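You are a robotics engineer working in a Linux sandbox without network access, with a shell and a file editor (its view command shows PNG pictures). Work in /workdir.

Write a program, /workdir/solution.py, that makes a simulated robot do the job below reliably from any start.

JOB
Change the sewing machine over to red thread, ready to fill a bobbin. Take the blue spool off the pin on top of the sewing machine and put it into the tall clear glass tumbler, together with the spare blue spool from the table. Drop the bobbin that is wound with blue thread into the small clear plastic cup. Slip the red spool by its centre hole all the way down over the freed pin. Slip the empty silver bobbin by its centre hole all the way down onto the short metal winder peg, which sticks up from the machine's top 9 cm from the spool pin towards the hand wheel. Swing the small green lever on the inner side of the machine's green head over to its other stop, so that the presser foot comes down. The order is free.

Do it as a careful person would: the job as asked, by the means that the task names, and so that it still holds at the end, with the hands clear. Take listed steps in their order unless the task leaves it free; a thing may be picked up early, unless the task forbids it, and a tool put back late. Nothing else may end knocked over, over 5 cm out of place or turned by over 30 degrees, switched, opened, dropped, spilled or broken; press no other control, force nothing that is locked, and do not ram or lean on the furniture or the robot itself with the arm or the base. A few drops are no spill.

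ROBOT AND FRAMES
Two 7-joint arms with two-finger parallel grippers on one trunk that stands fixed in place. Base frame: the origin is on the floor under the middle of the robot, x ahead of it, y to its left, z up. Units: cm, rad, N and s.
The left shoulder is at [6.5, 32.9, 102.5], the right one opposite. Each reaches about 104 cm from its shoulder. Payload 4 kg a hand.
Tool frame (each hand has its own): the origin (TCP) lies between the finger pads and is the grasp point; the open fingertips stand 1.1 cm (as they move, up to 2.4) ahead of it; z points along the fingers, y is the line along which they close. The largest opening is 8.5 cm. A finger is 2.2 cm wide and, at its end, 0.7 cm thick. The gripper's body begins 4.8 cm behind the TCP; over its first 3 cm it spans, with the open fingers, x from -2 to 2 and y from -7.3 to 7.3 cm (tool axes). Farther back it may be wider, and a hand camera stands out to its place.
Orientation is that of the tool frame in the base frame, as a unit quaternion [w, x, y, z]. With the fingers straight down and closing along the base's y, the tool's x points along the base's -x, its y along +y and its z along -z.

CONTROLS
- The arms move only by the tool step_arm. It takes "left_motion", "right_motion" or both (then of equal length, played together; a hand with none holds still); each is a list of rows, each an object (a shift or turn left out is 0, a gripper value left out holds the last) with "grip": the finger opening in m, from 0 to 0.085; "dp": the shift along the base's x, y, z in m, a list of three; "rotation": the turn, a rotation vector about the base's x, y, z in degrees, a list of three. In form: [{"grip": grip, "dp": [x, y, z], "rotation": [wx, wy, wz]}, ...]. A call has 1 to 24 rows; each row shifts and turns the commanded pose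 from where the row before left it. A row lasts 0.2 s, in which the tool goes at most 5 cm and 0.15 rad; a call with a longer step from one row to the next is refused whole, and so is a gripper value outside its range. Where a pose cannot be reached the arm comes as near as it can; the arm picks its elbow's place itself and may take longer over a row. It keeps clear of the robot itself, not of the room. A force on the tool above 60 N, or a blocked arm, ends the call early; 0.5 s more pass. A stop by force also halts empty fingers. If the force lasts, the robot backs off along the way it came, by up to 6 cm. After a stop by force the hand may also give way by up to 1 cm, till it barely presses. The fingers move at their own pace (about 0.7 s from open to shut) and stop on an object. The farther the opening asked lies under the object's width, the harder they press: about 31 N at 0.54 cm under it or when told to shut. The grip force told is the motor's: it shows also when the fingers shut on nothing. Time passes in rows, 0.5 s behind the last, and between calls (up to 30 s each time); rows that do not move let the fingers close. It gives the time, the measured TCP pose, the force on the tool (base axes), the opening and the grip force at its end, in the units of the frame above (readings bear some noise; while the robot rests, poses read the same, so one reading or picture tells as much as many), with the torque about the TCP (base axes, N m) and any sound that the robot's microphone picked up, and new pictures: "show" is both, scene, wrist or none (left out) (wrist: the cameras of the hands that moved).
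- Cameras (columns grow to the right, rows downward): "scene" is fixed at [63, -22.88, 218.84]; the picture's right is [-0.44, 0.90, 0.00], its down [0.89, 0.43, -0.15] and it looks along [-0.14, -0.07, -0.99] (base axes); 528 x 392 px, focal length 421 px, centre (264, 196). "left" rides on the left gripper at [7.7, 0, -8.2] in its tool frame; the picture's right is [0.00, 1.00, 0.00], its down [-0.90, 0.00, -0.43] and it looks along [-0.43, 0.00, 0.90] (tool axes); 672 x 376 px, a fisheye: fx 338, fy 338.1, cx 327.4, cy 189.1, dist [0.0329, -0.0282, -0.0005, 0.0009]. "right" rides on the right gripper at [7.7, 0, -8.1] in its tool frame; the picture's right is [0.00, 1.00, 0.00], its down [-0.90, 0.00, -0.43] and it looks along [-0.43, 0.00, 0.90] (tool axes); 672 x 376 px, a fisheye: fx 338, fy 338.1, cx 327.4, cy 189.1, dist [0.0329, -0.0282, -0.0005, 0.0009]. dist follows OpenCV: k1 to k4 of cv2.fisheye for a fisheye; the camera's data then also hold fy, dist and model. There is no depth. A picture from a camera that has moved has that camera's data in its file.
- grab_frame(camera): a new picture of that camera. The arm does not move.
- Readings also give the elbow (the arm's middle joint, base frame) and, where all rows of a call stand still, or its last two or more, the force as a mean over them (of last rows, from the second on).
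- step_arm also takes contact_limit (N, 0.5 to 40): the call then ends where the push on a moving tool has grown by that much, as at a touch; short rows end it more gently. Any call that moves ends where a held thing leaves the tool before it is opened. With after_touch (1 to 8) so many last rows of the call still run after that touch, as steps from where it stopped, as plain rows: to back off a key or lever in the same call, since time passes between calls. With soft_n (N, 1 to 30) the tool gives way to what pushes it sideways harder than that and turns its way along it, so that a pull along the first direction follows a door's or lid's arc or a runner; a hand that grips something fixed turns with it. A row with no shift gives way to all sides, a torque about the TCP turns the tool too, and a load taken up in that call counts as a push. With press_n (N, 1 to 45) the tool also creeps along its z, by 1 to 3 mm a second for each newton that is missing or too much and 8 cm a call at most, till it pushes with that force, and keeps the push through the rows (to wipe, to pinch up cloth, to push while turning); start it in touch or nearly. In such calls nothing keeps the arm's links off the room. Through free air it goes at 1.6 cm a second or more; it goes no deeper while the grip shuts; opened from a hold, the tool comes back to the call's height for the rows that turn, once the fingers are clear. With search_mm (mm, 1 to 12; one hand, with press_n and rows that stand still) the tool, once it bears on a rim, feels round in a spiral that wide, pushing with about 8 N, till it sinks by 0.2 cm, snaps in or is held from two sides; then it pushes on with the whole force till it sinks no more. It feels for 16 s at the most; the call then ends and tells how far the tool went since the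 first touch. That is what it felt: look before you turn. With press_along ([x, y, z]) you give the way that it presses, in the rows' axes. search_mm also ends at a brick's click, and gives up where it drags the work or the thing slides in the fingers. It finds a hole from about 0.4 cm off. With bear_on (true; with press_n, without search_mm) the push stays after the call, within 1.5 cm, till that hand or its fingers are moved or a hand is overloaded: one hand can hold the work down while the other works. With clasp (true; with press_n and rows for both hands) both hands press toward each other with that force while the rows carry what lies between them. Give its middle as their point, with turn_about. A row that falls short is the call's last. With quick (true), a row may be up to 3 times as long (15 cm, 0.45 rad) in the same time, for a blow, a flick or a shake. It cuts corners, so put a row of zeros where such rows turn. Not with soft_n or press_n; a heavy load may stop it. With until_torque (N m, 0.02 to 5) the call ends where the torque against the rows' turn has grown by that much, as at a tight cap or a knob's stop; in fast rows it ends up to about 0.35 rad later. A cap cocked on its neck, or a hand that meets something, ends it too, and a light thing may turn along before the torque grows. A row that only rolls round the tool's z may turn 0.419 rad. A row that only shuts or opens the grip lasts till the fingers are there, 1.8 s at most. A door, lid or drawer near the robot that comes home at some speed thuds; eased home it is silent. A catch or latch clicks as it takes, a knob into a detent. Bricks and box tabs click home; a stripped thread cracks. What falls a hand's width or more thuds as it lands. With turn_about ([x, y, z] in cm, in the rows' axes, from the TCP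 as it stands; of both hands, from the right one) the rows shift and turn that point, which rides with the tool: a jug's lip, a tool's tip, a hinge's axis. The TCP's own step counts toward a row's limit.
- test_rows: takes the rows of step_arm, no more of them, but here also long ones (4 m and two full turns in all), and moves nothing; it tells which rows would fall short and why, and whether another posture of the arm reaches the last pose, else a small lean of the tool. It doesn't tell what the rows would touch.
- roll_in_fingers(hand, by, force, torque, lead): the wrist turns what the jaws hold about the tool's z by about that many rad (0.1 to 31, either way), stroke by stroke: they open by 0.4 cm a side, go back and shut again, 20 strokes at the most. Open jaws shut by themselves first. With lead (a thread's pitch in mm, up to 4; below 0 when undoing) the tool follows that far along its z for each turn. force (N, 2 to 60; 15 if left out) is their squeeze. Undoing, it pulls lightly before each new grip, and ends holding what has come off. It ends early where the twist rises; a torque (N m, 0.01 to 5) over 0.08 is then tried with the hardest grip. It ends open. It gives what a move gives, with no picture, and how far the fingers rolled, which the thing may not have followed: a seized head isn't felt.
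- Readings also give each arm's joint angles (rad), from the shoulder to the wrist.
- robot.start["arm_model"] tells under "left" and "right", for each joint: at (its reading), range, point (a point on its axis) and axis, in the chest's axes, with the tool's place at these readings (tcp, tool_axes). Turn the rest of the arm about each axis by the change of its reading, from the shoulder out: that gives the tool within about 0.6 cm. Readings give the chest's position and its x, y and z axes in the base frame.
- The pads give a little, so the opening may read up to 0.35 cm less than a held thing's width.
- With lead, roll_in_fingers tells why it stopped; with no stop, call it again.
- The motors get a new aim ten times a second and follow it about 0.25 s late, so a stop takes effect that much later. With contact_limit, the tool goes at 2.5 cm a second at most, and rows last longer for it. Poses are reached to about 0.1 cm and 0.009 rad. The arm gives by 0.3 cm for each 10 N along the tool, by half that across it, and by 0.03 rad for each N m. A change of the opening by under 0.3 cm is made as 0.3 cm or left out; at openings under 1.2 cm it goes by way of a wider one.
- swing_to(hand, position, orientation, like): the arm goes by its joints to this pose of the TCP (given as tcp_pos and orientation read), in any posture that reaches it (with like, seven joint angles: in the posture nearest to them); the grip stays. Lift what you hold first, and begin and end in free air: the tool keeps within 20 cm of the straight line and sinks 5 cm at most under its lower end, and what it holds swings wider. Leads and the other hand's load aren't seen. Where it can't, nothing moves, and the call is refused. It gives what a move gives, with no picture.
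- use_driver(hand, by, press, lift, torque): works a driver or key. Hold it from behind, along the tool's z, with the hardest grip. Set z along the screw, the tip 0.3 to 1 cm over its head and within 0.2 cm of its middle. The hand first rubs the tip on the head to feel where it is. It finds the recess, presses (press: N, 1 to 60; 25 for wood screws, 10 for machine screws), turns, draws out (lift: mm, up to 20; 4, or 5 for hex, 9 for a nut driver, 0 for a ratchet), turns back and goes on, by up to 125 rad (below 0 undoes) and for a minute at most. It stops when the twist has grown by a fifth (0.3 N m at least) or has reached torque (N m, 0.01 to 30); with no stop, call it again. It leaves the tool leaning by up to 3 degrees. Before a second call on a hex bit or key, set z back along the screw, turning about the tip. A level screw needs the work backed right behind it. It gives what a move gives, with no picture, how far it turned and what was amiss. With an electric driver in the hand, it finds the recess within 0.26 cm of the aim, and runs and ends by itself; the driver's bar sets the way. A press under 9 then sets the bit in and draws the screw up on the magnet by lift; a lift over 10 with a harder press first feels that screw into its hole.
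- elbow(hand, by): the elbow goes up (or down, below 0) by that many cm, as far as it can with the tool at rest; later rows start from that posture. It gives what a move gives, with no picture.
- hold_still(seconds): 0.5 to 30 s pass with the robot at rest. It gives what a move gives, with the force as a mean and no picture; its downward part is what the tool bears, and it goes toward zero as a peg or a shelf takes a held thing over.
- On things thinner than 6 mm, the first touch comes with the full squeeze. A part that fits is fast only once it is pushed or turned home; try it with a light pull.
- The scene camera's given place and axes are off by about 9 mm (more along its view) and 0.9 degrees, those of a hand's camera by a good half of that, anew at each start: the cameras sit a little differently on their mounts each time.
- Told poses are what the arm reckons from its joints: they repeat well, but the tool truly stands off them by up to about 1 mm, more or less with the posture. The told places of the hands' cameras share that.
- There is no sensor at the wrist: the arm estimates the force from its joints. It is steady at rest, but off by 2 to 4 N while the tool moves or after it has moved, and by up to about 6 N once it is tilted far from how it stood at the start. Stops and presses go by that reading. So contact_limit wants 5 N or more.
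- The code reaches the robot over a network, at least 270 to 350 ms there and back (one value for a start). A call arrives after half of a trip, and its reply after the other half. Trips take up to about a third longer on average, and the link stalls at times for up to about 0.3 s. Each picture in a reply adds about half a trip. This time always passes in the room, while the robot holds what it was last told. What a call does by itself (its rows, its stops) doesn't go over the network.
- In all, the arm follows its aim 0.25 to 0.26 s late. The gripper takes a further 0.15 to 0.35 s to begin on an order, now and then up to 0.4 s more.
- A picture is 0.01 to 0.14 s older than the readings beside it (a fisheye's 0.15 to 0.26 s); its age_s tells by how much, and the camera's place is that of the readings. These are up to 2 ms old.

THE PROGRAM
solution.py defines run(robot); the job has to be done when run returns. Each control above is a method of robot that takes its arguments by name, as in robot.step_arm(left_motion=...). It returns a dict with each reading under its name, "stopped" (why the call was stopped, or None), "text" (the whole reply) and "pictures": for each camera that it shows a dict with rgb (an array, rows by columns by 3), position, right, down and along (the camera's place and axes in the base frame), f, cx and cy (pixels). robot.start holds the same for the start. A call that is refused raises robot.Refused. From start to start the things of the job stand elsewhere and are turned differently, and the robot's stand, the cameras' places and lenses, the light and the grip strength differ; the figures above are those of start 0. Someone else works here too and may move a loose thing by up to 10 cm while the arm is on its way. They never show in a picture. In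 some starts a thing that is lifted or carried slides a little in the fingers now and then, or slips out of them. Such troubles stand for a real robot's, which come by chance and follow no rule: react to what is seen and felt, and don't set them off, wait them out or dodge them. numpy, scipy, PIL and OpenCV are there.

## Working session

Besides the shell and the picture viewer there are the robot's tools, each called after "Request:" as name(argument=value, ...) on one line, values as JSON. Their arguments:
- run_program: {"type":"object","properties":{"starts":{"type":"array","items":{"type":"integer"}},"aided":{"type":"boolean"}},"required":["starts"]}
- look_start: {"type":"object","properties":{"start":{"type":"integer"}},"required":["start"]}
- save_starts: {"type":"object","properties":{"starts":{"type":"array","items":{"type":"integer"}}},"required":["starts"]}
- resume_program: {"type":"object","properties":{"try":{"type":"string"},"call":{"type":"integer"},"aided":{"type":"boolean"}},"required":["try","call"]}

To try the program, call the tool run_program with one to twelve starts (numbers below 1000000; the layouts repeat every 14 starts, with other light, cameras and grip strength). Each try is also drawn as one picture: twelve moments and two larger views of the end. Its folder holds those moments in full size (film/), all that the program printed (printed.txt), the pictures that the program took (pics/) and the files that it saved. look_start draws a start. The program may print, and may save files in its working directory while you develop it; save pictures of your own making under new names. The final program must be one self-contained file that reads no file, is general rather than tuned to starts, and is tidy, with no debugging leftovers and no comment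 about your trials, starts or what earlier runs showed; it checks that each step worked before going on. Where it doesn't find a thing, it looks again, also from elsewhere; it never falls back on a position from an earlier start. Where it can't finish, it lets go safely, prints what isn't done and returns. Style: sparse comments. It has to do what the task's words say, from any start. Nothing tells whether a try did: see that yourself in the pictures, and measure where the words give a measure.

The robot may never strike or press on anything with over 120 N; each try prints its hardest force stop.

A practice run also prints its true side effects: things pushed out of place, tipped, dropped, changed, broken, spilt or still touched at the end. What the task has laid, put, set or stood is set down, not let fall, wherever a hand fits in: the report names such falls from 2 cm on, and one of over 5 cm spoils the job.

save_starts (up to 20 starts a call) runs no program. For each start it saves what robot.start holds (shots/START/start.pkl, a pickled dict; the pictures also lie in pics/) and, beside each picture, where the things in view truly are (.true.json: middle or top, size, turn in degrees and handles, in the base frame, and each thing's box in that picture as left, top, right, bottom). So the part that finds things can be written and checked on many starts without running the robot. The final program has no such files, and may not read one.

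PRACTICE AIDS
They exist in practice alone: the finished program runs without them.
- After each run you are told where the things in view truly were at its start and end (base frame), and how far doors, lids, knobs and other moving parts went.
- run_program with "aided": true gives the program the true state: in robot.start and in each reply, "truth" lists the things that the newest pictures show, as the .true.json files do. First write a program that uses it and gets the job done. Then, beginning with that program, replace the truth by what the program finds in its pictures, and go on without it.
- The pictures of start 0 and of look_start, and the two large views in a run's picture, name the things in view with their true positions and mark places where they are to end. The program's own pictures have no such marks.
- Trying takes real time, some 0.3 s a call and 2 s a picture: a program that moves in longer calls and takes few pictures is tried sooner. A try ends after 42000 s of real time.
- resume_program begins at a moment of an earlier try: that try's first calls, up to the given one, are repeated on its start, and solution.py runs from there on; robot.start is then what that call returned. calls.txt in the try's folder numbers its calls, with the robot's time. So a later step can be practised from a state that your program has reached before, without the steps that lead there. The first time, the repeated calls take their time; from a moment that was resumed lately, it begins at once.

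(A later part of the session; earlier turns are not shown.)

```bash
cd /workdir; cat dev/parts/40_job.py
```

```text
# ---------------------------------------------------------------- grasps and places

@dataclass
class Grasp:
    """The pads' point, across from their middle and back from their tip, that meets the thing's axis at a height."""
    tilt: float
    across: float
    back: float
    height: float
    cost: float = 0.0

    def load(self, kind):
        """The thing in the tool frame."""
        axis = UP @ tool_axes(0, self.tilt)
        hold = np.array([self.across, 0, finger_reach(1.9 * kind.radius) - self.back])
        return Thing(kind, hold + (kind.height / 2 - self.height) * axis, axis)


class EndGrasp(Grasp):
    """A grasp of a lying reel by its two ends."""

    def load(self, kind):
        return Thing(kind, np.array([self.across, 0, finger_reach(kind.height) - self.back]), np.eye(3)[1])


def firm_grasps(kind, tilts):
    """Grasps for the tilts in degrees, the first being the best liked."""
    if kind.height == RED_SPOOL.height:
        return [Grasp(rad(tilt), 0, 1.4, 3.7, 0.6 * k) for k, tilt in enumerate(tilts)]
    return [Grasp(rad(tilt), -0.85 * np.sin(rad(tilt)), 0.5, 0.85, 0.6 * k) for k, tilt in enumerate(tilts)]


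def side_grasps(kind):
    """Grasps of a lying reel; all but the slanted ones let it be stood up."""
    slanted = [grasp(np.pi / 2 + slant, -0.85 * np.sin(slant), 0.5, kind.height / 2, 20)
               for grasp, slant in product((Grasp, EndGrasp), rad([25, 45, 62]))]
    if kind.height == RED_SPOOL.height:
        return [Grasp(rad(tilt), 0, 0.6, 3.9, 0.1 * (tilt - 68)) for tilt in (68, 78, 88)] + slanted
    return [Grasp(rad(tilt), 0, 0.5, kind.height / 2) for tilt in (80, 90)] + slanted


def tip_grasps(across, lean):
    """Grasps at a spool's very top, which leave the fingers room in the tumbler."""
    return [Grasp(rad(tilt) + lean, across, 0.5, 4.5) for tilt in (12, 2, 21, 28, 35, 44)]


def pitch_of(load):
    """The tilt of the fingers at which the load is upright."""
    return np.arctan2(load.axis[0], -load.axis[2])


def carrying(load, foot, azimuth, lean=0.0):
    """The hand's pose that stands the load on its foot, leaning toward the azimuth."""
    r = tool_axes(azimuth, pitch_of(load) - lean)
    return foot - r @ load.foot, r


def carrying_level(load, centre, azimuth, tilt):
    """The hand's pose that holds a lying load's middle at a place."""
    r = tool_axes(azimuth, tilt)
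    return centre - r @ load.centre, r


def viewing(point, distance, slant, azimuth=None):
    options = []
    for farther, steeper, toward in product((0, 5, 11), (0, 0.4 * slant, -0.3 * slant), AZIMUTHS):
        r = tool_axes(toward, rad(slant - steeper + 17))
        eye = point - (distance + farther) * tool_axes(toward, rad(slant - steeper))[:, 2]
        wish = 0 if azimuth is None else 8 * np.linalg.norm(heading(toward) - heading(azimuth))
        options.append(Option([(eye - r @ CAMERA_PLACE, r)], 0.15 * farther + 3 * abs(steeper) / slant + wish))
    return Ways(options)


def picking(world, thing, grasp):
    """View, hover, grasp and lift; by the tray, the hand may come and go level with the table."""
    load, options, radius = grasp.load(thing.kind), [], thing.kind.radius
    if thing.upright:
        ats = [carrying(load, thing.foot, azimuth) for azimuth in rad(np.arange(0, 360, 5))]
    else:
        azimuths = azimuth_of(thing.axis) + rad([90, 270] if isinstance(grasp, EndGrasp) else [0, 180])
        ats = [carrying_level(load, thing.centre, azimuth, grasp.tilt - np.pi / 2) for azimuth in azimuths]
    hover, lift = thing.kind.height - grasp.height + 2, max(TRAVEL_Z + 1 - thing.foot[2], 4.7)
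    for at in ats:
        pulls = np.arange(0, 10, 0.25)[:, None] * np.cross(at[1][:, 1], UP)
        room = world.off_tray(thing.centre + pulls) - radius + 10 * (thing.centre[2] > TRAY_EDGE)
        for k in {np.argmax(room > least) for least in (0.3, 2.5) if room.max() > least}:
            out = at[0] + pulls[k] + 0.5 * UP, at[1]
            view = out[0] - 8 * at[1][:, 2] + 1.5 * UP
            view[2] = max(view[2], TRAVEL_Z + 5)
            poses = [(view, at[1]), raised(out, hover), out, at, raised(out, lift)]
            options.append(Option(poses, 0.2 * np.linalg.norm(pulls[k])))
    return Ways(options, max(1.3 * load.grip_width, 2.7), (thing, 'pin', 'peg'))


def setting_down(load, spot):
    """As nearly upright as the hand's body lets it, or on its side from a slanted grasp."""
    kind, pitch = load.kind, rad(120) if load.grip_width == load.kind.height else pitch_of(load)
    if pitch > rad(102):
        ats = [carrying_level(load, spot + kind.radius * UP, azimuth, pitch - np.pi / 2) for azimuth in AZIMUTHS]
    else:
        lean = max(pitch - rad(72 if kind.height > 2 * kind.radius else 60), 0)
        ats = [carrying(load, spot + 1.5 * kind.radius * np.sin(lean) * UP, azimuth, lean) for azimuth in AZIMUTHS]
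    options = [Option([raised(at, TRAVEL_Z + 1.5 - spot[2]), raised(at, 3), at]) for at in ats]
    return Ways(options, load.grip_width + 1.0)


def threading(load, seat, top):
    """Beside the pin with its foot in view, above it, and down over it."""
    options = []
    for azimuth in AZIMUTHS:
        at = carrying(load, seat.top, azimuth)
        above = raised(at, top - seat.top[2] + 1.5)
        options.append(Option([(above[0] - 3.4 * load.kind.radius * heading(azimuth), at[1]), above, at]))
    return Ways(options, 2 * load.kind.radius + 0.5, ('pin', 'peg'))


def peeking(load, vessel, azimuth, lean=0.0):
    return carrying(load, np.r_[vessel.centre[:2], TRAVEL_Z + 2] - 4.5 * heading(azimuth), azimuth, lean)


def dropping(load, cup):
    """Only the thin ends of the pads dip into the cup: the rest of the opened fingers would jam in it."""
    options = []
    for azimuth in AZIMUTHS:
        p, r = at = carrying(load, cup.top, azimuth)
        thick = p + r @ [-0.75, 0, finger_reach(2.5) - 0.6]
        at = raised(at, cup.top[2] + 0.35 - thick[2])
        options.append(Option([peeking(load, cup, azimuth), raised(at, 4), at]))
    return Ways(options, 2.5, (cup,))


def deepest_foot(load, offset, lean):
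    """How low the spool's foot gets at this offset in the tumbler before the opened fingers meet the glass."""
    p, r = carrying(load, np.array([offset, 0, 0]), 0, lean)
    edges = p + finger_edges(3.3) @ r.T
    for foot in TUMBLER_FLOOR + np.arange(0.5, 4.5, 0.1):
        heights = edges[:, 2] + foot
        room = np.interp(heights, *TUMBLER_INSIDE) + 0.03 - np.hypot(edges[:, 0], edges[:, 1])
        if np.all((room > 0) | (heights > TUMBLER_INSIDE[0][1] + 0.1)):
            break
    return foot


def stowing(load, tumbler, taken):
    """Two spools only just fit: the first leans into the near half, the second goes opposite to it."""
    if taken is None:
        slots = [(-1.65, FIRST_LEAN, AZIMUTHS, 0 * AZIMUTHS)]
    else:
        turns = rad(np.arange(-40, 41, 8))
        slots = [(offset, 0, azimuth_of(-offset * taken) + turns, 12 * turns ** 2) for offset in (1.58, -1.58)]
    options = []
    for offset, lean, azimuths, costs in slots:
        foot = deepest_foot(load, offset, lean)
        fall = foot - TUMBLER_FLOOR
        for azimuth, cost in zip(azimuths, costs):
            at = carrying(load, np.r_[tumbler.centre[:2], foot] + offset * heading(azimuth), azimuth, lean)
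            poses = [peeking(load, tumbler, azimuth, lean), raised(at, tumbler.top[2] + 1.5 - foot), at]
            options.append(Option(poses, cost + 2 * fall + 6 * max(fall - 1.8, 0)))
    return Ways(options, 3.3, (tumbler,))


def lever_pushing(world):
    """The shut fingertips come down on the lever and follow its arc."""
    options = []
    for tilt, azimuth in product(rad([55, 70]), rad(np.arange(-120, -29, 15))):
        r = tool_axes(world.yaw + azimuth, tilt)
        arc = []
        for angle in np.linspace(LEVER_UP, LEVER_DOWN, 6):
            touch = LEVER_PIVOT + turn([angle, 0, 0]) @ [0, 4.1, LEVER_RADIUS]
            arc.append((world.to_base(touch) - r @ [-1.1, 0, finger_reach(0) - 0.1], r))
        above = raised(arc[0], 1.5)
        options.append(Option([(above[0] - 9 * r[:, 2], r), above, *arc], 2 * abs(azimuth + rad(80))))
    return Ways(options, 0.1, ('lever',))


# ---------------------------------------------------------------- the job

class Job:
    def __init__(self, robot):
        self.link, self.world = Link(robot), World()
        self.eyes = Eyes(self.link, self.world)
        self.arms = [Arm(self.link, self.world, index) for index in (0, 1)]
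        self.arms[0].other, self.arms[1].other = self.arms[::-1]
        self.arm = self.held = self.taken = self.pin = self.peg = None
        self.used, self.spare, self.red = Thing(BLUE_SPOOL), Thing(BLUE_SPOOL), Thing(RED_SPOOL)
        self.wound, self.empty = Thing(BLUE_BOBBIN), Thing(EMPTY_BOBBIN)
        self.tumbler, self.cup = Thing(TUMBLER), Thing(CUP)
        self.stowed = 0

    def work(self):
        """Does the steps, trying again those that fail; returns the ones left."""
        steps = {'spare blue spool into the tumbler': lambda: self.stow(self.spare),
                 'blue spool from the pin into the tumbler': lambda: self.stow(self.used),
                 'red spool onto the pin': self.mount_spool,
                 'empty bobbin onto the winder peg': self.mount_bobbin,
                 'blue bobbin into the cup': self.drop_bobbin,
                 'presser foot down': self.lower_foot}
        if any(self.attempt(self.survey) for _ in range(3)):
            for _, name, _ in product(range(3), list(steps), range(2)):
                if name in steps and not self.held and self.attempt(steps[name]):
                    del steps[name]
        self.attempt(lambda: self.use(None))
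        return list(steps)

    def attempt(self, step):
        try:
            step()
            return True
        except Trouble as trouble:
            print('Trouble:', trouble)
        for _ in range(5):
            with suppress(Trouble):
                self.recover()
                break
        return False

    def recover(self):
        """Gets the hand free and empty."""
        arm = self.arm
        if self.held and arm.opening < 0.6:
            self.lose(self.release())
        if arm:
            arm.back_off()
            if not self.held:
                arm.grip(7)
        if self.held:
            for spot in self.free_spots(arm):
                if np.isfinite(arm.effort(setting_down(arm.load, spot))):
                    self.set_down(spot)
                    return

    def use(self, arm):
        if self.arm and self.arm is not arm:
            self.arm.park()
        self.arm = arm

    def preference(self, arm):
        return 0 if arm is self.arm else 2 if arm in self.eyes.calibrated else 3

    def best_arm(self, ways):
        efforts = {arm: arm.effort(ways) + self.preference(arm) for arm in self.arms}
        if np.isinf(min(efforts.values())):
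            raise NoWay('neither arm gets there')
        return min(efforts, key=efforts.get)

    # -------- looking

    def view(self, *where):
        self.arm.reach(viewing(*where))
        return self.eyes.look(self.arm)

    def circle(self, point):
        """Looks at a point from several sides, which tells how the hand's camera sits."""
        self.view(point, 26, 20)
        azimuth = azimuth_of(self.arm.aim[1][:, 0])
        for distance, slant, aside in ((19, 20, -35), (19, 20, 35), (24, 40, 0)):
            self.view(point, distance, slant, azimuth + rad(aside))
        self.eyes.calibrated.add(self.arm)

    def place_roughly(self):
        """Places the machine by the scene camera, with no more doubt than leaves the resting arms free."""
        world, scene = self.world, Picture(self.link.frame('scene'))
        score, origin, yaw = max((find_machine(scene, cast) for cast in (-0.07, 0, 0.07)), key=lambda fit: fit[0])
        if score < 0.2:
            raise Trouble('the sewing machine is not in view')
        joints = np.array([arm.resting_joints() for arm in self.arms])
        arm_points = np.linspace(joints[:, :-1], joints[:, 1:], 8)
        world.origin, world.yaw, world.doubt = *fit_machine(scene, origin, yaw, arm_points), 0.0
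        world.doubt = min(3.0, *(arm.body_gap(arm.rest[None])[0] - 1 for arm in self.arms))

    def survey(self):
        world, eyes = self.world, self.eyes
        self.use(None)
        self.place_roughly()
        point = world.to_base([-3, 1, 112])
        self.use(self.best_arm(viewing(point, 32, 20)))
        for azimuth in (None, *(world.yaw - rad([90, 30, 150]))):
            self.arm.reach(viewing(point, 32, 20, azimuth))
            found = find_pin_and_winder(eyes.take(self.arm), world)
            if found:
                break
        else:
            raise Trouble('the spool pin and the winder are not in view')
        spool, self.peg = found
        world.place(self.used, spool)
        world.align(self.used.centre, self.peg.centre)
        world.doubt = 1.0
        eyes.fixed = [self.used, self.peg]
        eyes.loose = [self.tumbler, self.cup, self.spare, self.red, self.wound, self.empty]
        eyes.look(self.arm)
        self.circle(world.to_base([-3, 1, 112]))
        world.align(self.used.centre, self.peg.centre)
        world.doubt = 0.0
        self.pin = standing_on(FELT, world.to_base(PIN_FOOT) - FELT.height * UP)
        with suppress(Trouble):
            self.search(*eyes.loose)

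    def search(self, *things):
        """Looks for those of the things whose place is not known, and tells whether all are known then."""
        world = self.world

        def missing():
            return [thing for thing in things if thing not in world.things]
        places = [[x, 27, TABLE_Z + 2] for x in (18, 0, 36)]
        for thing in missing():
            if thing.centre is not None:
                x, y, z = world.to_machine(thing.centre)
                tops = [box[5] for box in MACHINE_BOXES.values() if box_gap(np.r_[x, y, box[5]], [box]) < 2]
                ground = max((top for top in tops if top < z), default=TABLE_Z)
                places = [[x, y, ground + 2], *places, *OUT_OF_THE_WAY]
        for azimuth, place in product((None, *(world.yaw - rad([90, 20]))), places):
            with suppress(NoWay):
                if missing():
                    self.view(world.to_base(place), 32, 38, azimuth)
                for found in self.eyes.unnamed[:2]:
                    if any(thing.kind.radius == found.kind.radius for thing in missing()):
                        self.view(found.centre, 26, 52)
        return not missing()

    def locate(self, thing):
        if not self.search(thing):
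            raise Trouble(f'the {thing.kind.name} is not to be found')

    def approach(self, make_ways, target=None, peek=None):
        """Goes to the second pose of the best option, checking by eye at both poses that it still suits."""
        arm, eyes = self.arm, self.eyes
        for _ in range(5):
            ways = make_ways()
            planned = option = arm.reach(ways)
            if not arm.load:
                arm.grip(ways.opening)
            for k in (0, 1):
                if k:
                    arm.move(option.poses[1], shift=2)
                picture = eyes.look(arm)
                if peek and not k:
                    peek(picture)
                ways = make_ways()
                option = min(ways.options, key=planned.change_to, default=None)
                unseen = target in eyes.loose and target not in eyes.seen and is_gone(picture, target)
                if unseen or not option or planned.change_to(option) > 1 or not arm.is_clear(ways, option):
                    break
            else:
                return option
            arm.move(planned.poses[0])
            if unseen:
                self.world.forget(target)
                self.locate(target)
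        raise Trouble('the way keeps changing')

    # -------- taking and leaving

    def choose(self, thing, grasps, placing):
        """The arms and grasps that can place the thing, and the best of them that can also pick it."""
        able, best, least = [], None, np.inf
        for grasp, arm in product(grasps, self.arms):
            cost = grasp.cost + self.preference(arm)
            cost += arm.effort(placing(grasp.load(thing.kind))) if cost + 3 < least else np.inf
            if np.isfinite(cost):
                able.append((cost, arm, grasp))
                cost += arm.effort(picking(self.world, thing, grasp)) if cost + 1 < least else np.inf
                if cost < least:
                    best, least = (arm, grasp), cost
        return [choice for _, *choice in sorted(able, key=lambda entry: entry[0])], best

    def fetch(self, thing, grasps, placing):
        """Picks the thing in a way that suits its place, if need be from a better spot on the table."""
        self.locate(thing)
        if not thing.upright:
            self.stand_up(thing)
        able, best = self.choose(thing, grasps, placing)
        if able and not best:
            arm, grasp = able[0]
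            spots = (spot for spot in self.free_spots(arm)
                     if np.isfinite(arm.effort(picking(self.world, standing_on(thing.kind, spot), grasp))))
            self.shift_aside(thing, firm_grasps(thing.kind, (45, 25, 35, 15, 5, 58, 51, 66)), spots)
            _, best = self.choose(thing, grasps, placing)
        if not best:
            raise NoWay(f'no grasp suits the {thing.kind.name}')
        self.pick(thing, *best)

    def stand_up(self, thing):
        for _ in range(2):
            self.shift_aside(thing, side_grasps(thing.kind), self.free_spots(self.arm))
            if thing.upright:
                return
        raise Trouble(f'the {thing.kind.name} could not be stood up')

    def shift_aside(self, thing, grasps, spots):
        for spot in spots:
            _, best = self.choose(thing, grasps, partial(setting_down, spot=spot))
            if best:
                self.pick(thing, *best)
                self.set_down(spot)
                return
        raise NoWay(f'no grasp suits the {thing.kind.name}')

    def free_spots(self, arm):
        """Roomy spots on the table, those handiest for the arm first."""
        world = self.world
        local = level_grid(np.arange(-12, 39, 2.0), np.arange(18, 34, 2.0), TABLE_Z).reshape(-1, 3)
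        spots, room = world.to_base(local), box_gap(local + 7 * UP, list(MACHINE_BOXES.values())) - 2
        for thing in world.things:
            if thing.centre[2] < TRAVEL_Z:
                room = np.minimum(room, np.linalg.norm((spots - thing.centre)[:, :2], axis=1) - thing.kind.radius)
        cost = 0.15 * np.abs(np.linalg.norm((spots - arm.chain.shoulder)[:, :2], axis=1) - 52) - np.minimum(room, 9)
        chosen = []
        for k in np.argsort(cost):
            if room[k] > 4 and all(np.linalg.norm(spots[k] - spot) > 5 for spot in chosen):
                chosen.append(spots[k])
        return chosen[:8]

    def pick(self, thing, arm, grasp):
        self.use(arm)
        if arm not in self.eyes.calibrated:
            self.circle(np.r_[thing.centre[:2], max(thing.centre[2], TRAVEL_Z + 2)])
        _, hover, out, at, lifted = self.approach(lambda: picking(self.world, thing, grasp), thing).poses
        if not arm.feel(hover, out, at) or np.linalg.norm(arm.pose[0] - at[0]) < 0.45:
            arm.grip(0)
        load = grasp.load(thing.kind)
        if not 0.8 < arm.opening / load.grip_width < 1.1:
            arm.grip(load.grip_width + 1.2)
            if thing in self.eyes.loose:
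                self.world.forget(thing)
            raise Trouble(f'the fingers missed the {thing.kind.name}')
        self.held, arm.load = thing, load
        self.world.forget(thing)
        self.eyes.ignore(thing)
        self.eyes.fit_load(self.eyes.take(arm), arm)
        arm.move(out, lifted, shift=1.5)

    def release(self):
        thing, arm = self.held, self.arm
        there = arm.load.carried_by(*arm.pose)
        thing.centre, thing.axis, thing.track = there.centre, there.axis, []
        self.held = arm.load = None
        return thing

    def let_go(self, opening):
        self.arm.ease()
        self.arm.grip(max(opening, self.arm.opening + 0.35))
        return self.release()

    def lose(self, thing):
        self.world.forget(thing)
        self.eyes.ignore(thing)
        self.eyes.loose.append(thing)

    def set_down(self, spot):
        arm, kind = self.arm, self.held.kind
        clear, _, at = self.approach(lambda: setting_down(arm.load, spot)).poses
        arm.move(raised(at, 0.8), shift=1)
        arm.creep(at[0] - UP, 0.15, 0.25)
        thing = self.let_go(arm.load.grip_width + 1.0)
        stands = thing.axis[2] > 0.5
        self.world.place(thing, standing_on(kind, np.r_[thing.centre[:2], TABLE_Z]) if stands else thing)
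        self.eyes.loose.append(thing)
        arm.move(clear, shift=2)

    # -------- the steps

    def stow(self, spool):
        self.locate(self.tumbler)
        if self.search(spool):
            self.lower_spool(spool)
        if not self.is_stowed(self.eyes.look(self.arm)) and not self.verify(self.tumbler, 10, self.is_stowed):
            self.lose(spool)
            raise Trouble('the spool is not in the tumbler')
        self.eyes.ignore(spool)
        self.stowed += 1

    def lower_spool(self, spool):
        tumbler = self.tumbler
        grasps = tip_grasps(-0.65, FIRST_LEAN) if self.taken is None else tip_grasps(0.65, 0)
        self.fetch(spool, grasps, lambda load: stowing(load, tumbler, self.taken))
        arm = self.arm
        option = self.approach(lambda: stowing(arm.load, tumbler, self.taken), tumbler, self.count_spools)
        peek, above, at = option.poses
        place = tumbler.centre
        inside = raised(above, TUMBLER_FLOOR + 5.7 - arm.load.carried_by(*above).foot[2])
        if arm.feel(above, inside):
            raise Trouble('the spool met the tumbler')
        self.check_unmoved(tumbler, place)
        if self.taken is None or self.pass_neighbour(inside[0]):
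            arm.creep(at[0], 0.3, 0.5)
        self.let_go(3.3)
        arm.move(above, peek, shift=1.5)

    def is_stowed(self, picture):
        """Whether one more spool stands in the tumbler, or else shows its thread there."""
        count = self.count_spools(picture)
        return count > self.stowed if count else share_of(picture, floor_of(self.tumbler, 2), 2, 0.15) > 0.1

    def count_spools(self, picture):
        """Counts the spools that stand in the tumbler, and notes where a single one stands."""
        spools = self.eyes.inside(picture, self.tumbler, BLUE_SPOOL, TUMBLER_FLOOR)
        if len(spools) == 1:
            self.taken = (spools[0].centre - self.tumbler.centre) * [1, 1, 0]
        return len(spools)

    def pass_neighbour(self, start):
        """Lowers the held spool past the top of the one in the tumbler, out where the glass is wider."""
        arm = self.arm
        foot = (arm.load.carried_by(start, arm.aim[1]).foot - self.tumbler.centre) * [1, 1, 0]
        wide = 3.25 - np.linalg.norm(foot - self.taken)
        for more in (0, 0.15, 0.3):
            out = start + np.clip(wide + more, more, 0.3 + more / 2) * unit(foot)
            arm.press(np.r_[arm.aim[0][:2], start[2]], out)
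            if not arm.creep(out - 1.4 * UP, 0.2, 0.3):
                return not arm.creep(start - 2.4 * UP, 0.4, 0.5)
        return False

    def check_unmoved(self, vessel, place):
        picture = self.eyes.look(self.arm)
        if np.linalg.norm(vessel.centre - place) > 1.2 or is_gone(picture, vessel):
            raise Trouble(f'the {vessel.kind.name} has been moved')

    def verify(self, thing, slant, test):
        """Tests pictures of the thing from up to three sides."""
        facing = azimuth_of(self.arm.aim[1][:, 0])
        return any(test(self.view(thing.centre, 25, slant, facing + rad(aside))) for aside in (0, 70, -70))

    def drop_bobbin(self):
        cup, bobbin = self.cup, self.wound
        self.locate(cup)
        if self.search(bobbin):
            self.fetch(bobbin, firm_grasps(BLUE_BOBBIN, (25, 10, 35, 45, 50, 54, 58)), partial(dropping, cup=cup))
            arm = self.arm
            peek, above, at = self.approach(lambda: dropping(arm.load, cup), cup).poses
            place = cup.centre
            if arm.feel(above, at):
                raise Trouble('the hand met the cup')
            self.check_unmoved(cup, place)
            self.let_go(2.5)
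            arm.move(above, peek, shift=1.5)
        if not self.verify(cup, 22, partial(holds_bobbin, cup=cup)):
            self.lose(bobbin)
            raise Trouble('the bobbin is not in the cup')
        self.eyes.ignore(bobbin)

    def mount_spool(self):
        if np.linalg.norm((self.used.centre - self.pin.centre)[:2]) < 1.5:
            raise Trouble('the pin is not free')
        self.thread(self.red, self.pin, PIN_TOP, clearance=0.09)

    def mount_bobbin(self):
        self.thread(self.empty, self.peg, PEG_TOP, clearance=0.04)

    def thread(self, reel, seat, top, clearance):
        """Slips a reel over a pin, and pushes harder while it is not all the way down."""
        eyes = self.eyes
        self.fetch(reel, firm_grasps(reel.kind, (45, 30, 15, 56)), partial(threading, seat=seat, top=top))
        arm = self.arm
        eyes.ignore(seat)
        eyes.fixed.append(seat)
        beside, above, at = self.approach(lambda: threading(arm.load, seat, top)).poses
        arm.move(above)
        self.find_hole(at[0] + (top - seat.top[2]) * UP, clearance)
        for give in (0.5, 0.7, 0.7, 0.7):
            arm.creep(np.r_[arm.aim[0][:2], at[0][2] - 4], give, 0.4)
            eyes.fit_load(eyes.take(arm), arm, proof=0.03)
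            if arm.load.carried_by(*arm.pose).foot[2] < seat.top[2] + 0.15:
                break
        if arm.load.carried_by(*arm.pose).foot[2] > top - 0.8:
            raise Trouble(f'the {reel.kind.name} does not go over the {seat.kind.name}')
        self.let_go(2 * reel.kind.radius + 0.5)
        eyes.ignore(seat)
        self.world.place(reel, standing_on(reel.kind, np.r_[reel.foot[:2], seat.top[2]]))
        arm.move(raised(above, 0.5), raised(beside, 0.5), shift=2)
        if not self.verify(reel, 45, partial(self.is_seated, reel=reel, seat=seat)):
            if reel not in eyes.fixed:
                self.lose(reel)
            raise Trouble(f'the {reel.kind.name} is not down on the {seat.kind.name}')
        eyes.ignore(reel)

    def is_seated(self, picture, reel, seat):
        found, fit = settle(picture, reel, [*sliding(0.08), [0, 0, 1.2, 0, 0, 0]])
        if fit < reel.least_fit:
            return False
        if found.foot[2] < seat.top[2] + 0.4:
            return True
        self.world.place(reel, found)
        self.eyes.fixed.append(reel)
        return False

    def find_hole(self, entry, clearance):
        """Taps the reel on the pin's tip, each time where its hole most likely is, till it sinks."""
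        arm = self.arm
        grid = level_grid(*[np.arange(-0.6, 0.61, 0.02)] * 2, 0)
        away = np.linalg.norm(grid, axis=-1)
        prior = np.exp(-0.5 * (away[..., None] / [0.06, 0.14, 0.3]) ** 2) @ [1, 0.06, 0.004]
        spot = np.array([clearance + 0.13, 0, 0])
        arm.press(entry + spot + 0.7 * UP, shift=0.5)
        firm = arm.reading('wrist_force')[2] + 6
        if not arm.creep(entry + spot - 0.9 * UP, 0.25, 0.15):
            return
        low, high = arm.aim[0][2], arm.pose[0][2] + 0.5
        taps, bias = [arm.pose[0] - entry], np.zeros(3)
        for _ in range(40):
            sunk = [tap[2] < np.percentile(taps, 80, axis=0)[2] - 0.07 for tap in taps]
            if sunk[-1]:
                return
            belief = prior.copy()
            for tap, went_in in zip(taps, sunk):
                near = np.exp(-(np.linalg.norm((grid - tap)[..., :2], axis=-1) / clearance) ** 4)
                belief *= near + 0.02 if went_in else 1 - 0.9 * near
            bias += 0.4 * (taps[-1] - spot) * [1, 1, 0]
            spot = grid.reshape(-1, 3)[ndimage.gaussian_filter(belief, 35 * clearance).argmax()]
            if arm.reading('wrist_force')[2] < firm:
                low = max(low - 0.06, high - 1.15)
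            here, there = arm.aim[0][:2], (entry + spot - bias)[:2]
            arm.press(*np.repeat([np.r_[here, high], np.r_[there, high], np.r_[there, low]], 2, 0), shift=0.3)
            taps.append(arm.pose[0] - entry)
        raise Trouble('the hole was not found')

    def lower_foot(self):
        ways = lever_pushing(self.world)
        self.use(self.best_arm(ways))
        arm = self.arm
        if arm not in self.eyes.calibrated:
            self.circle(self.pin.centre + 3 * UP)
        clear, above, *arc = arm.reach(ways).poses
        arm.grip(0)
        arm.move(above)
        if not arm.feel(*arc, limit=35):
            arm.creep(arc[-1][0] - 2.5 * UP, 0.3, 0.2)
        arm.ease()
        arm.move(raised(arm.aim, 0.6), (arm.aim[0] + 0.6 * UP - 4 * clear[1][:, 2], clear[1]), clear, shift=2)
        arm.grip(4)
        if not lever_is_down(self.eyes.take(arm), self.world):
            raise Trouble('the lever is not down')


def run(robot):
    for step in Job(robot).work():
        print('Not done:', step)
```

```bash
cd /workdir; cat dev/parts/00_head.py dev/parts/10_pic.py dev/parts/20_kin.py
```

```text
"""Change the sewing machine over to red thread. Lengths are in cm, angles in rad.

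Places are given in the base frame, or in the machine frame: its origin is on the floor under the
spool pin, x runs toward the green head, y toward the operator and z up.
"""
from contextlib import suppress
from dataclasses import dataclass, field, replace
from functools import partial
from itertools import product

import cv2
import numpy as np
from scipy import ndimage
from scipy.optimize import least_squares
from scipy.spatial.transform import Rotation

rad = np.radians
UP = np.array([0.0, 0.0, 1.0])
AZIMUTHS = rad(np.arange(0, 360, 15))
CAMERA_PLACE = np.array([7.7, 0, -8.2])

TABLE_Z, TRAVEL_Z = 80.0, 90.0
TABLE_AREA = (-27, 62, 5, 41)
LEVELS = [(TABLE_Z, (-27, 62, -26, 41)), (87.5, (-16, 35, -7, 20)), (109.0, (-15, 23, -4, 9))]
OUT_OF_THE_WAY = [(-16, 20, 82), (6, 10, 89), (4, 2, 111), (42, 6, 82), (4, -16, 82)]
TABLE_BOX, WALL_BOX = (-28, 125, -28, 40, 60, TABLE_Z), (-28, 200, -28, -27, 0, 300)
MACHINE_BOXES = {
    'bed': (-16, 23.5, -6.5, 10.5, 80, 87.5),
    'tray': (8, 34, -7, 19, 86.4, 87.5),
    'front leg': (31.7, 33.3, 16.8, 18.4, 80, 87),
    'back leg': (31.7, 33.3, -6.4, -4.8, 80, 87),
    'column': (-16, -3.5, -5.5, 9.7, 80, 108.6),
    'arm': (-14, 22, -3, 7.3, 101, 109),
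    'head': (13.6, 23, -3.5, 8.4, 95, 108.6),
    'wheel': (-19, -16, -2.7, 6.7, 97.8, 107.2),
    'controls': (-13.5, -7, 9, 12.3, 88.5, 101.5),
    'button': (17.5, 20.5, 8, 9.8, 97, 100),
    'slider': (-6, -4.4, 4.2, 5.8, 109, 110.5),
    'post': (-11.5, -10.5, 1.5, 2.5, 109, 110.3),
    'guide': (16, 17.3, -0.6, 0.6, 109, 110.6),
    'lever': (12, 13.1, 5.5, 11.3, 94, 99.4),
    'pin': (-0.3, 0.3, -0.3, 0.3, 109, 113.5),
    'peg': (-8.8, -8.2, 1.7, 2.3, 109, 111.3),
}
ROOM_BOXES = [TABLE_BOX, (-200, 200, -60, -27, 0, 300), (-20, 200, -60, -21, 124, 300),
              (-26, -14, -28, -5, 80, 105), (72, 125, -28, 40, 80, 125), (-23, -21, 31, 33, 80, 82.2)]
ROBOT_BOXES = [(-11, 16, -47, 47, 0, 75), (-10, -2, -4, 4, 0, 250)]
TRAY_FRONT, TRAY_EDGE, TRAY_UNDERSIDE = 19.0, 87.0, 86.5
TRAY_HUE = np.array([-0.19, 0, -0.11])
PIN_FOOT, PIN_TOP = np.array([0, 0, 109.1]), 113.5
PEG_FOOT, PEG_TOP = np.array([-8.5, 2, 109.4]), 111.25
SLIDER_TOP = np.array([-5.2, 4.9, 110.4])
LEVER_PIVOT, LEVER_LENGTH, LEVER_RADIUS = np.array([12.55, 6, 97]), 5.25, 0.45
LEVER_UP, LEVER_DOWN = rad(20.5), rad(-29.5)


@dataclass(frozen=True)
class Kind:
    """A round thing. Reels have a hole and a core between two flanges; a vessel's rim shows dark or bright."""
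    name: str
    radius: float
    height: float
    least_fit: float
    least_fit_lying: float = 0.58
    hole: float = 0.0
    core: float = 0.0
    flange: float = 0.0
    rim: float = 0.0
    rim_shade: int = 0


RED_SPOOL = Kind('red spool', 1.55, 5.0, 0.5, hole=0.38, core=1.36, flange=0.2)
BLUE_SPOOL = replace(RED_SPOOL, name='blue spool')
BLUE_BOBBIN = Kind('blue bobbin', 1.05, 1.15, 0.5, hole=0.32, core=0.9, flange=0.1)
EMPTY_BOBBIN = replace(BLUE_BOBBIN, name='empty bobbin', core=0.42, least_fit_lying=0.45)
TUMBLER = Kind('tumbler', 4.0, 9.2, 0.4, rim=3.82, rim_shade=-1)
CUP = Kind('cup', 3.0, 5.2, 0.5, rim=2.9, rim_shade=1)
FELT = Kind('spool pin', 1.75, 0.1, 0.5)
WINDER = Kind('winder peg', 0.85, 0.4, 0.4, flange=0.4)
TUMBLER_FLOOR, TUMBLER_INSIDE = 81.2, ([81.5, 89.2], [3.17, 3.63])
FIRST_LEAN = rad(8)


class Trouble(Exception):
    """A step did not work."""


class NoWay(Trouble):
    """No clear way leads there."""


def unit(v):
    return v / (np.linalg.norm(v, axis=-1, keepdims=True) + 1e-12)


def heading(azimuth):
    return np.array([np.cos(azimuth), np.sin(azimuth), 0.0])


def azimuth_of(v):
    return np.arctan2(v[1], v[0])


def turn(vector):
    return Rotation.from_rotvec(vector).as_matrix()


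def turn_between(a, b):
    return Rotation.from_matrix(b @ np.swapaxes(a, -1, -2)).as_rotvec()


def tool_axes(azimuth, tilt):
    """Fingers tilted from straight down toward the azimuth, with the camera on top."""
    x = np.cos(tilt) * heading(azimuth) + np.sin(tilt) * UP
    z = np.sin(tilt) * heading(azimuth) - np.cos(tilt) * UP
    return np.column_stack([x, np.cross(z, x), z])


# ---------------------------------------------------------------- pictures

class Picture:
    """A camera's picture; mount is the shift and turn by which its told pose is off."""

    def __init__(self, data, mount=np.zeros(6), arm=None):
        self.rgb = data['rgb'].astype(np.float32)
        self.hand, self.load, self.world = arm and (*arm.pose, arm.opening), arm and arm.load, arm and arm.world
        axes = Rotation.from_matrix(np.column_stack([data[k] for k in ('right', 'down', 'along')])).as_matrix()
        self.told = np.array(data['position']), axes
        self.position, self.axes = data['position'] + axes @ mount[:3], axes @ turn(mount[3:])
        self.focal = np.array([data['f'], data.get('fy', data['f'])])
        self.middle = np.array([data['cx'], data['cy']])
        self.angles = np.linspace(0, 1.4, 1401)
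        self.spread = np.tan(self.angles)
        if data.get('model') == 'fisheye':
            self.spread = self.angles * np.polyval([*data['dist'][::-1], 1], self.angles ** 2)

    def distance(self, points):
        return np.linalg.norm(points - self.position, axis=-1)

    def project(self, points):
        local = (points - self.position) @ self.axes
        off = np.hypot(local[..., :1], local[..., 1:2]) + 1e-9
        spread = np.interp(np.arctan2(off, local[..., 2:]), self.angles, self.spread)
        return self.middle + self.focal * local[..., :2] * spread / off

    def frames(self, points):
        pixels = self.project(points)
        return np.all((pixels > 2) & (pixels < np.array(self.rgb.shape[1::-1]) - 3), -1)

    def shows(self, points):
        """Which points lie in the frame and not behind the tray, the camera's own fingers or what they hold."""
        p, r, opening = self.hand
        y, tip = opening / 2, finger_reach(opening)
        fingers = [(-1.1, 1.1, y, y + 0.8, tip - 4, tip), (-0.8, 0.8, y, y + 1.5, tip - 4, tip - 0.6),
                   (-1.9, 1.9, y - 0.2, y + 3.2, -9, tip - 3.6), (-2, 2, 0, 7.3, -9, -4.4)]
        lengths = np.arange(3, 19, 0.15)
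        local = (self.position + unit(points - self.position)[..., None, :] * lengths[:, None] - p) @ r
        blocked = self.load.gap(local) < 0.1 if self.load else False
        local[..., 1] = np.abs(local[..., 1])
        blocked |= box_gap(local, fingers) < 0.06
        blocked = (blocked & (lengths < self.distance(points)[..., None] - 0.1)).any(-1)
        share = (TRAY_UNDERSIDE - points[..., 2]) / (self.position[2] - points[..., 2])
        crossing = points + share[..., None] * (self.position - points)
        blocked |= (share > 0) & (share < 1) & (self.world.off_tray(crossing) == 0)
        return self.frames(points) & ~blocked

    def sample(self, pixels):
        flat = pixels.astype(np.float32).reshape(-1, pixels.shape[-2], 2)
        found = cv2.remap(self.rgb, flat, None, cv2.INTER_LINEAR, borderMode=cv2.BORDER_REPLICATE)
        return found.reshape(*pixels.shape[:-1], 3)

    def colours(self, points):
        """Logarithms of red, green and blue, so that their differences do not depend on the light."""
        return np.log(self.sample(self.project(points)) + 6)


# ---------------------------------------------------------------- shapes and kinematics

PAD_SPHERES = 16


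def finger_reach(opening):
    """How far the fingertips stand ahead of the TCP."""
    return np.sqrt(5.75 ** 2 - (opening / 2 - 0.57) ** 2) - 3.3


def hand_spheres(opening):
    """The hand as rows of x, y, z, radius in the tool frame, the pads first; the radii include a margin."""
    y, tip = opening / 2, finger_reach(opening)
    half = [(x, y + 0.35, tip - back, 0.42) for x in (-0.75, 0.75) for back in (0.35, 1.3, 2.3)]
    half += [(0, y + 0.9, tip - 1.3, 0.65), (0, y + 1.1, tip - 2.3, 0.8)]
    half += [(x, y + out, tip - back, 0.85) for x in (-0.7, 0.7) for out, back in ((0.8, 3.4), (1.6, 4.4))]
    knuckle = np.linspace([y + 2.5, tip - 5.3], [5.65 + 0.15 * y, -6.3 - 0.55 * y], 4)
    half += [(x, *place, 0.85) for x in (-0.7, 0.7) for place in knuckle]
    half += [(0, 4.3, -7.6, 2.0)] + [(x, y + 0.8, tip - 4.5, 0.8) for x in (-1.35, 1.35)] + [(0, y / 2 + 1, -5, 2.4)]
    half += [(8.4, 1.8, -10.3, 2.8), (6.3, 2.3, -16.3, 3.2)]
    middle = [(0, 0, -9.5, 4.6), (-3.8, 0, -10.6, 3.2)] + [(0, 0, z, 5.3) for z in (-14, -19, -25)]
    pads = np.array(half[:8])
    return np.vstack([pads, pads * [1, -1, 1, 1], half[8:], np.array(half[8:]) * [1, -1, 1, 1], middle])


def finger_edges(opening):
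    """Points on the outer edges of one finger, in the tool frame."""
    y, tip = opening / 2, finger_reach(opening)
    back = np.arange(0, 8, 0.1)
    edges = [(np.interp(back, [3.8, 3.9], [1.1, 1.35]), np.interp(back, [3.8, 4.7], [0.72, 3])),
             (np.interp(back, [3.8, 3.9], [0.75, 1.35]), np.interp(back, [0.5, 0.6, 3.9, 4.7], [0.72, 1.42, 1.42, 3]))]
    return np.vstack([np.column_stack([sign * x, y + out, tip - back]) for x, out in edges for sign in (-1, 1)])


def box_gap(points, boxes):
    boxes = np.asarray(boxes, np.float32)
    gap = np.full(points.shape[:-1], np.inf, np.float32)
    x, y, z = np.moveaxis(points.astype(np.float32), -1, 0)
    for box in boxes:
        square = 0
        for v, low, high in zip((x, y, z), box[0::2], box[1::2]):
            square = square + np.maximum(np.maximum(low - v, v - high), 0) ** 2
        gap = np.minimum(gap, square)
    return np.sqrt(gap)


def segment_gap(points, a, b):
    along = np.clip(np.sum((points - a) * (b - a), -1) / np.sum((b - a) ** 2, -1), 0, 1)
    return np.linalg.norm(points - a - along[..., None] * (b - a), axis=-1)


def glide(p0, r0, p1, r1, shift=4.0, angle=0.14):
    """Poses along straight moves, the first left out; a leading batch axis stays in front."""
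    spin = turn_between(r0, r1)
    n = int(np.ceil(max(np.linalg.norm(p1 - p0, axis=-1).max() / shift,
                        np.linalg.norm(spin, axis=-1).max() / angle, 1)))
    shares = np.arange(1, n + 1) / n
    return (np.stack([p0 + s * (p1 - p0) for s in shares], -2),
            np.stack([turn(s * spin) @ r0 for s in shares], -3))


class Chain:
    """Kinematics of one arm, for many postures at once."""

    def __init__(self, model, chest):
        self.low, self.high = np.array(model['range']).T
        self.points, self.axes = np.array(model['point']) + chest, unit(np.array(model['axis']))
        self.tcp = np.array(model['tcp']) + chest
        self.tool = Rotation.from_matrix(np.array(model['tool_axes']).T).as_matrix()
        stretched = self.forward(-np.array([model['at']]))
        self.tcp, self.tool, self.points, self.axes = (part[0] for part in stretched)
        self.shoulder = self.points[1]

    def forward(self, q):
        """TCP, tool axes, joint points and joint axes."""
        r, t = np.tile(np.eye(3), (len(q), 1, 1)), np.zeros((len(q), 3))
        points, axes = [], []
        for point, axis, angle in zip(self.points, self.axes, q.T):
            points.append(r @ point + t)
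            axes.append(r @ axis)
            k = np.cross(np.eye(3), axis)
            r = r @ (np.eye(3) + np.sin(angle)[:, None, None] * k + (1 - np.cos(angle))[:, None, None] * (k @ k))
            t = points[-1] - r @ point
        return r @ self.tcp + t, r @ self.tool, np.stack(points, 1), np.stack(axes, 1)

    def follow(self, q, p, r, rounds=2):
        """Least joint motion to the poses, as the robot makes it, and what is left of the way."""
        for _ in range(rounds):
            tcp, tool, points, axes = self.forward(q)
            error = np.hstack([(p - tcp) / 30, np.cross(tool, r, axis=-2).sum(-1) / 2])
            jac = np.concatenate([np.cross(axes, tcp[:, None] - points) / 30, axes], 2)
            gram = np.swapaxes(jac, 1, 2) @ jac + 1e-4 * np.eye(6)
            step = (jac @ np.linalg.solve(gram, error[..., None]))[..., 0]
            q = q + step / np.maximum(1, np.abs(step).max(1, keepdims=True) / 0.4)
        return q, np.linalg.norm(error, axis=1)

    def postures(self, p, r):
        """Postures with the elbow up for each pose, and the pose that each belongs to."""
        upper, fore = np.diff(self.points[[1, 3, 5], 2])
        swivels = rad(np.arange(-75, 76, 15))
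        owner = np.repeat(np.arange(len(p)), len(swivels))
        swivel = np.tile(swivels, len(p))[:, None]
        line = p[owner] - (self.tcp[2] - self.points[5, 2]) * r[owner, :, 2] - self.shoulder
        span = np.linalg.norm(line, axis=1, keepdims=True)
        keep = (span[:, 0] > 26) & (span[:, 0] < upper + fore - 0.2)
        owner, swivel, line, span = owner[keep], swivel[keep], line[keep], span[keep]
        if not len(owner):
            return np.zeros((0, 7)), owner
        along = (upper ** 2 - fore ** 2 + span ** 2) / (2 * span)
        side = unit(np.cross(UP, line))
        out = np.cos(swivel) * np.cross(unit(line), side) + np.sin(swivel) * side
        elbow = along * unit(line) + np.sqrt(upper ** 2 - along ** 2) * out
        a, b = unit(elbow), unit(line - elbow)
        hinge = unit(np.cross(a, b))
        top = Rotation.from_matrix(np.stack([np.cross(hinge, a), hinge, a], 2))
        low = np.stack([np.cross(hinge, b), hinge, b], 1)
        wrist = Rotation.from_matrix(low @ r[owner] @ self.tool.T)
        bend = np.arccos(np.sum(a * b, 1, keepdims=True))
        both = [[e, e * [1, -1, 1] + [np.pi, 0, np.pi]] for e in (top.as_euler('ZYZ'), wrist.as_euler('ZYZ'))]
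        q = np.vstack([np.hstack([s, bend, w]) for s in both[0] for w in both[1]])
        q = (q * np.sign(self.axes.sum(1)) + np.pi) % (2 * np.pi) - np.pi
        owner = np.tile(owner, 4)
        keep = self.slack(q) > 0
        q, miss = self.follow(q[keep], p[owner[keep]], r[owner[keep]], 4)
        return q[miss < 0.01], owner[keep][miss < 0.01]

    def slack(self, q):
        """How far the joints stay from their ends and the elbow from being straight."""
        return np.minimum(np.minimum(q - self.low, self.high - q).min(-1) - 0.08, q[..., 3] - 0.3)

    @staticmethod
    def link_spheres(points):
        shoulder, elbow, wrist = points[:, 1], points[:, 3], points[:, 5]
        centres = [shoulder + s * (elbow - shoulder) for s in np.linspace(0.2, 1, 6)]
        centres += [elbow + s * (wrist - elbow) for s in np.linspace(0.25, 1, 4)]
        return np.stack(centres, 1), np.array([7, 7, 7, 7, 7, 8.5, 6.5, 6.5, 6.5, 7])


@dataclass(eq=False)
class Thing:
    kind: Kind
    centre: np.ndarray = None
    axis: np.ndarray = field(default_factory=UP.copy)
    track: list = field(default_factory=list)

    @property
    def upright(self):
        return abs(self.axis[2]) > 0.9

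    @property
    def least_fit(self):
        return self.kind.least_fit if self.upright else self.kind.least_fit_lying

    @property
    def top(self):
        return self.centre + self.axis * self.kind.height / 2

    @property
    def foot(self):
        return self.centre - self.axis * self.kind.height / 2

    @property
    def grip_width(self):
        """Of a thing given in the tool frame, the width between the fingers."""
        return self.kind.height if abs(self.axis[1]) > 0.5 else 2 * self.kind.radius

    def gap(self, points):
        along = (points - self.centre) @ self.axis
        across = np.linalg.norm(points - self.centre - along[..., None] * self.axis, axis=-1)
        return np.hypot(np.maximum(np.abs(along) - self.kind.height / 2, 0), np.maximum(across - self.kind.radius, 0))

    def apart(self, other):
        return np.linalg.norm(self.centre - other.centre)

    def carried_by(self, p, r):
        return Thing(self.kind, p + r @ self.centre, r @ self.axis)

    def seen_from(self, p, r):
        return Thing(self.kind, (self.centre - p) @ r, self.axis @ r)


def standing_on(kind, foot):
    return Thing(kind, foot + kind.height / 2 * UP)


class World:
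    """Where the machine and the loose things are believed to be; doubt is how far off the machine may be."""

    def __init__(self):
        self.origin, self.yaw, self.doubt, self.things = np.zeros(3), 0.0, 0.0, []

    @property
    def axes(self):
        return turn(self.yaw * UP)

    def to_base(self, points):
        return np.asarray(points, float) @ self.axes.T + self.origin

    def to_machine(self, points):
        return (points - self.origin) @ self.axes

    def align(self, pin, peg):
        self.origin = pin * [1, 1, 0]
        self.yaw = azimuth_of(peg - pin) - azimuth_of(PEG_FOOT)

    def forget(self, thing):
        self.things = [other for other in self.things if other is not thing]

    def place(self, thing, found):
        self.forget(thing)
        self.things.append(thing)
        thing.centre, thing.axis, thing.track = found.centre, found.axis, []

    def gap(self, points, skip=()):
        boxes = ROOM_BOXES + [box for name, box in MACHINE_BOXES.items() if name not in skip]
        gap = box_gap(self.to_machine(points), boxes) - self.doubt
        low = points[..., 2] < 125
        near, rest = points[low], gap[low]
        for thing in self.things:
            if thing not in skip:
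                rest = np.minimum(rest, thing.gap(near))
        gap[low] = rest
        return gap

    def off_tray(self, points):
        """How far the points lie from the tray, seen from above."""
        return box_gap(self.to_machine(points) * [1, 1, 0] + TRAY_EDGE * UP, [MACHINE_BOXES['tray']])

    def hides(self, point, eye, skip=()):
        line = point + unit(eye - point) * np.arange(1.5, np.linalg.norm(eye - point), 0.5)[:, None]
        return bool(np.any(self.gap(line, ('pin', 'peg', *skip)) + self.doubt <= 1e-3))
```

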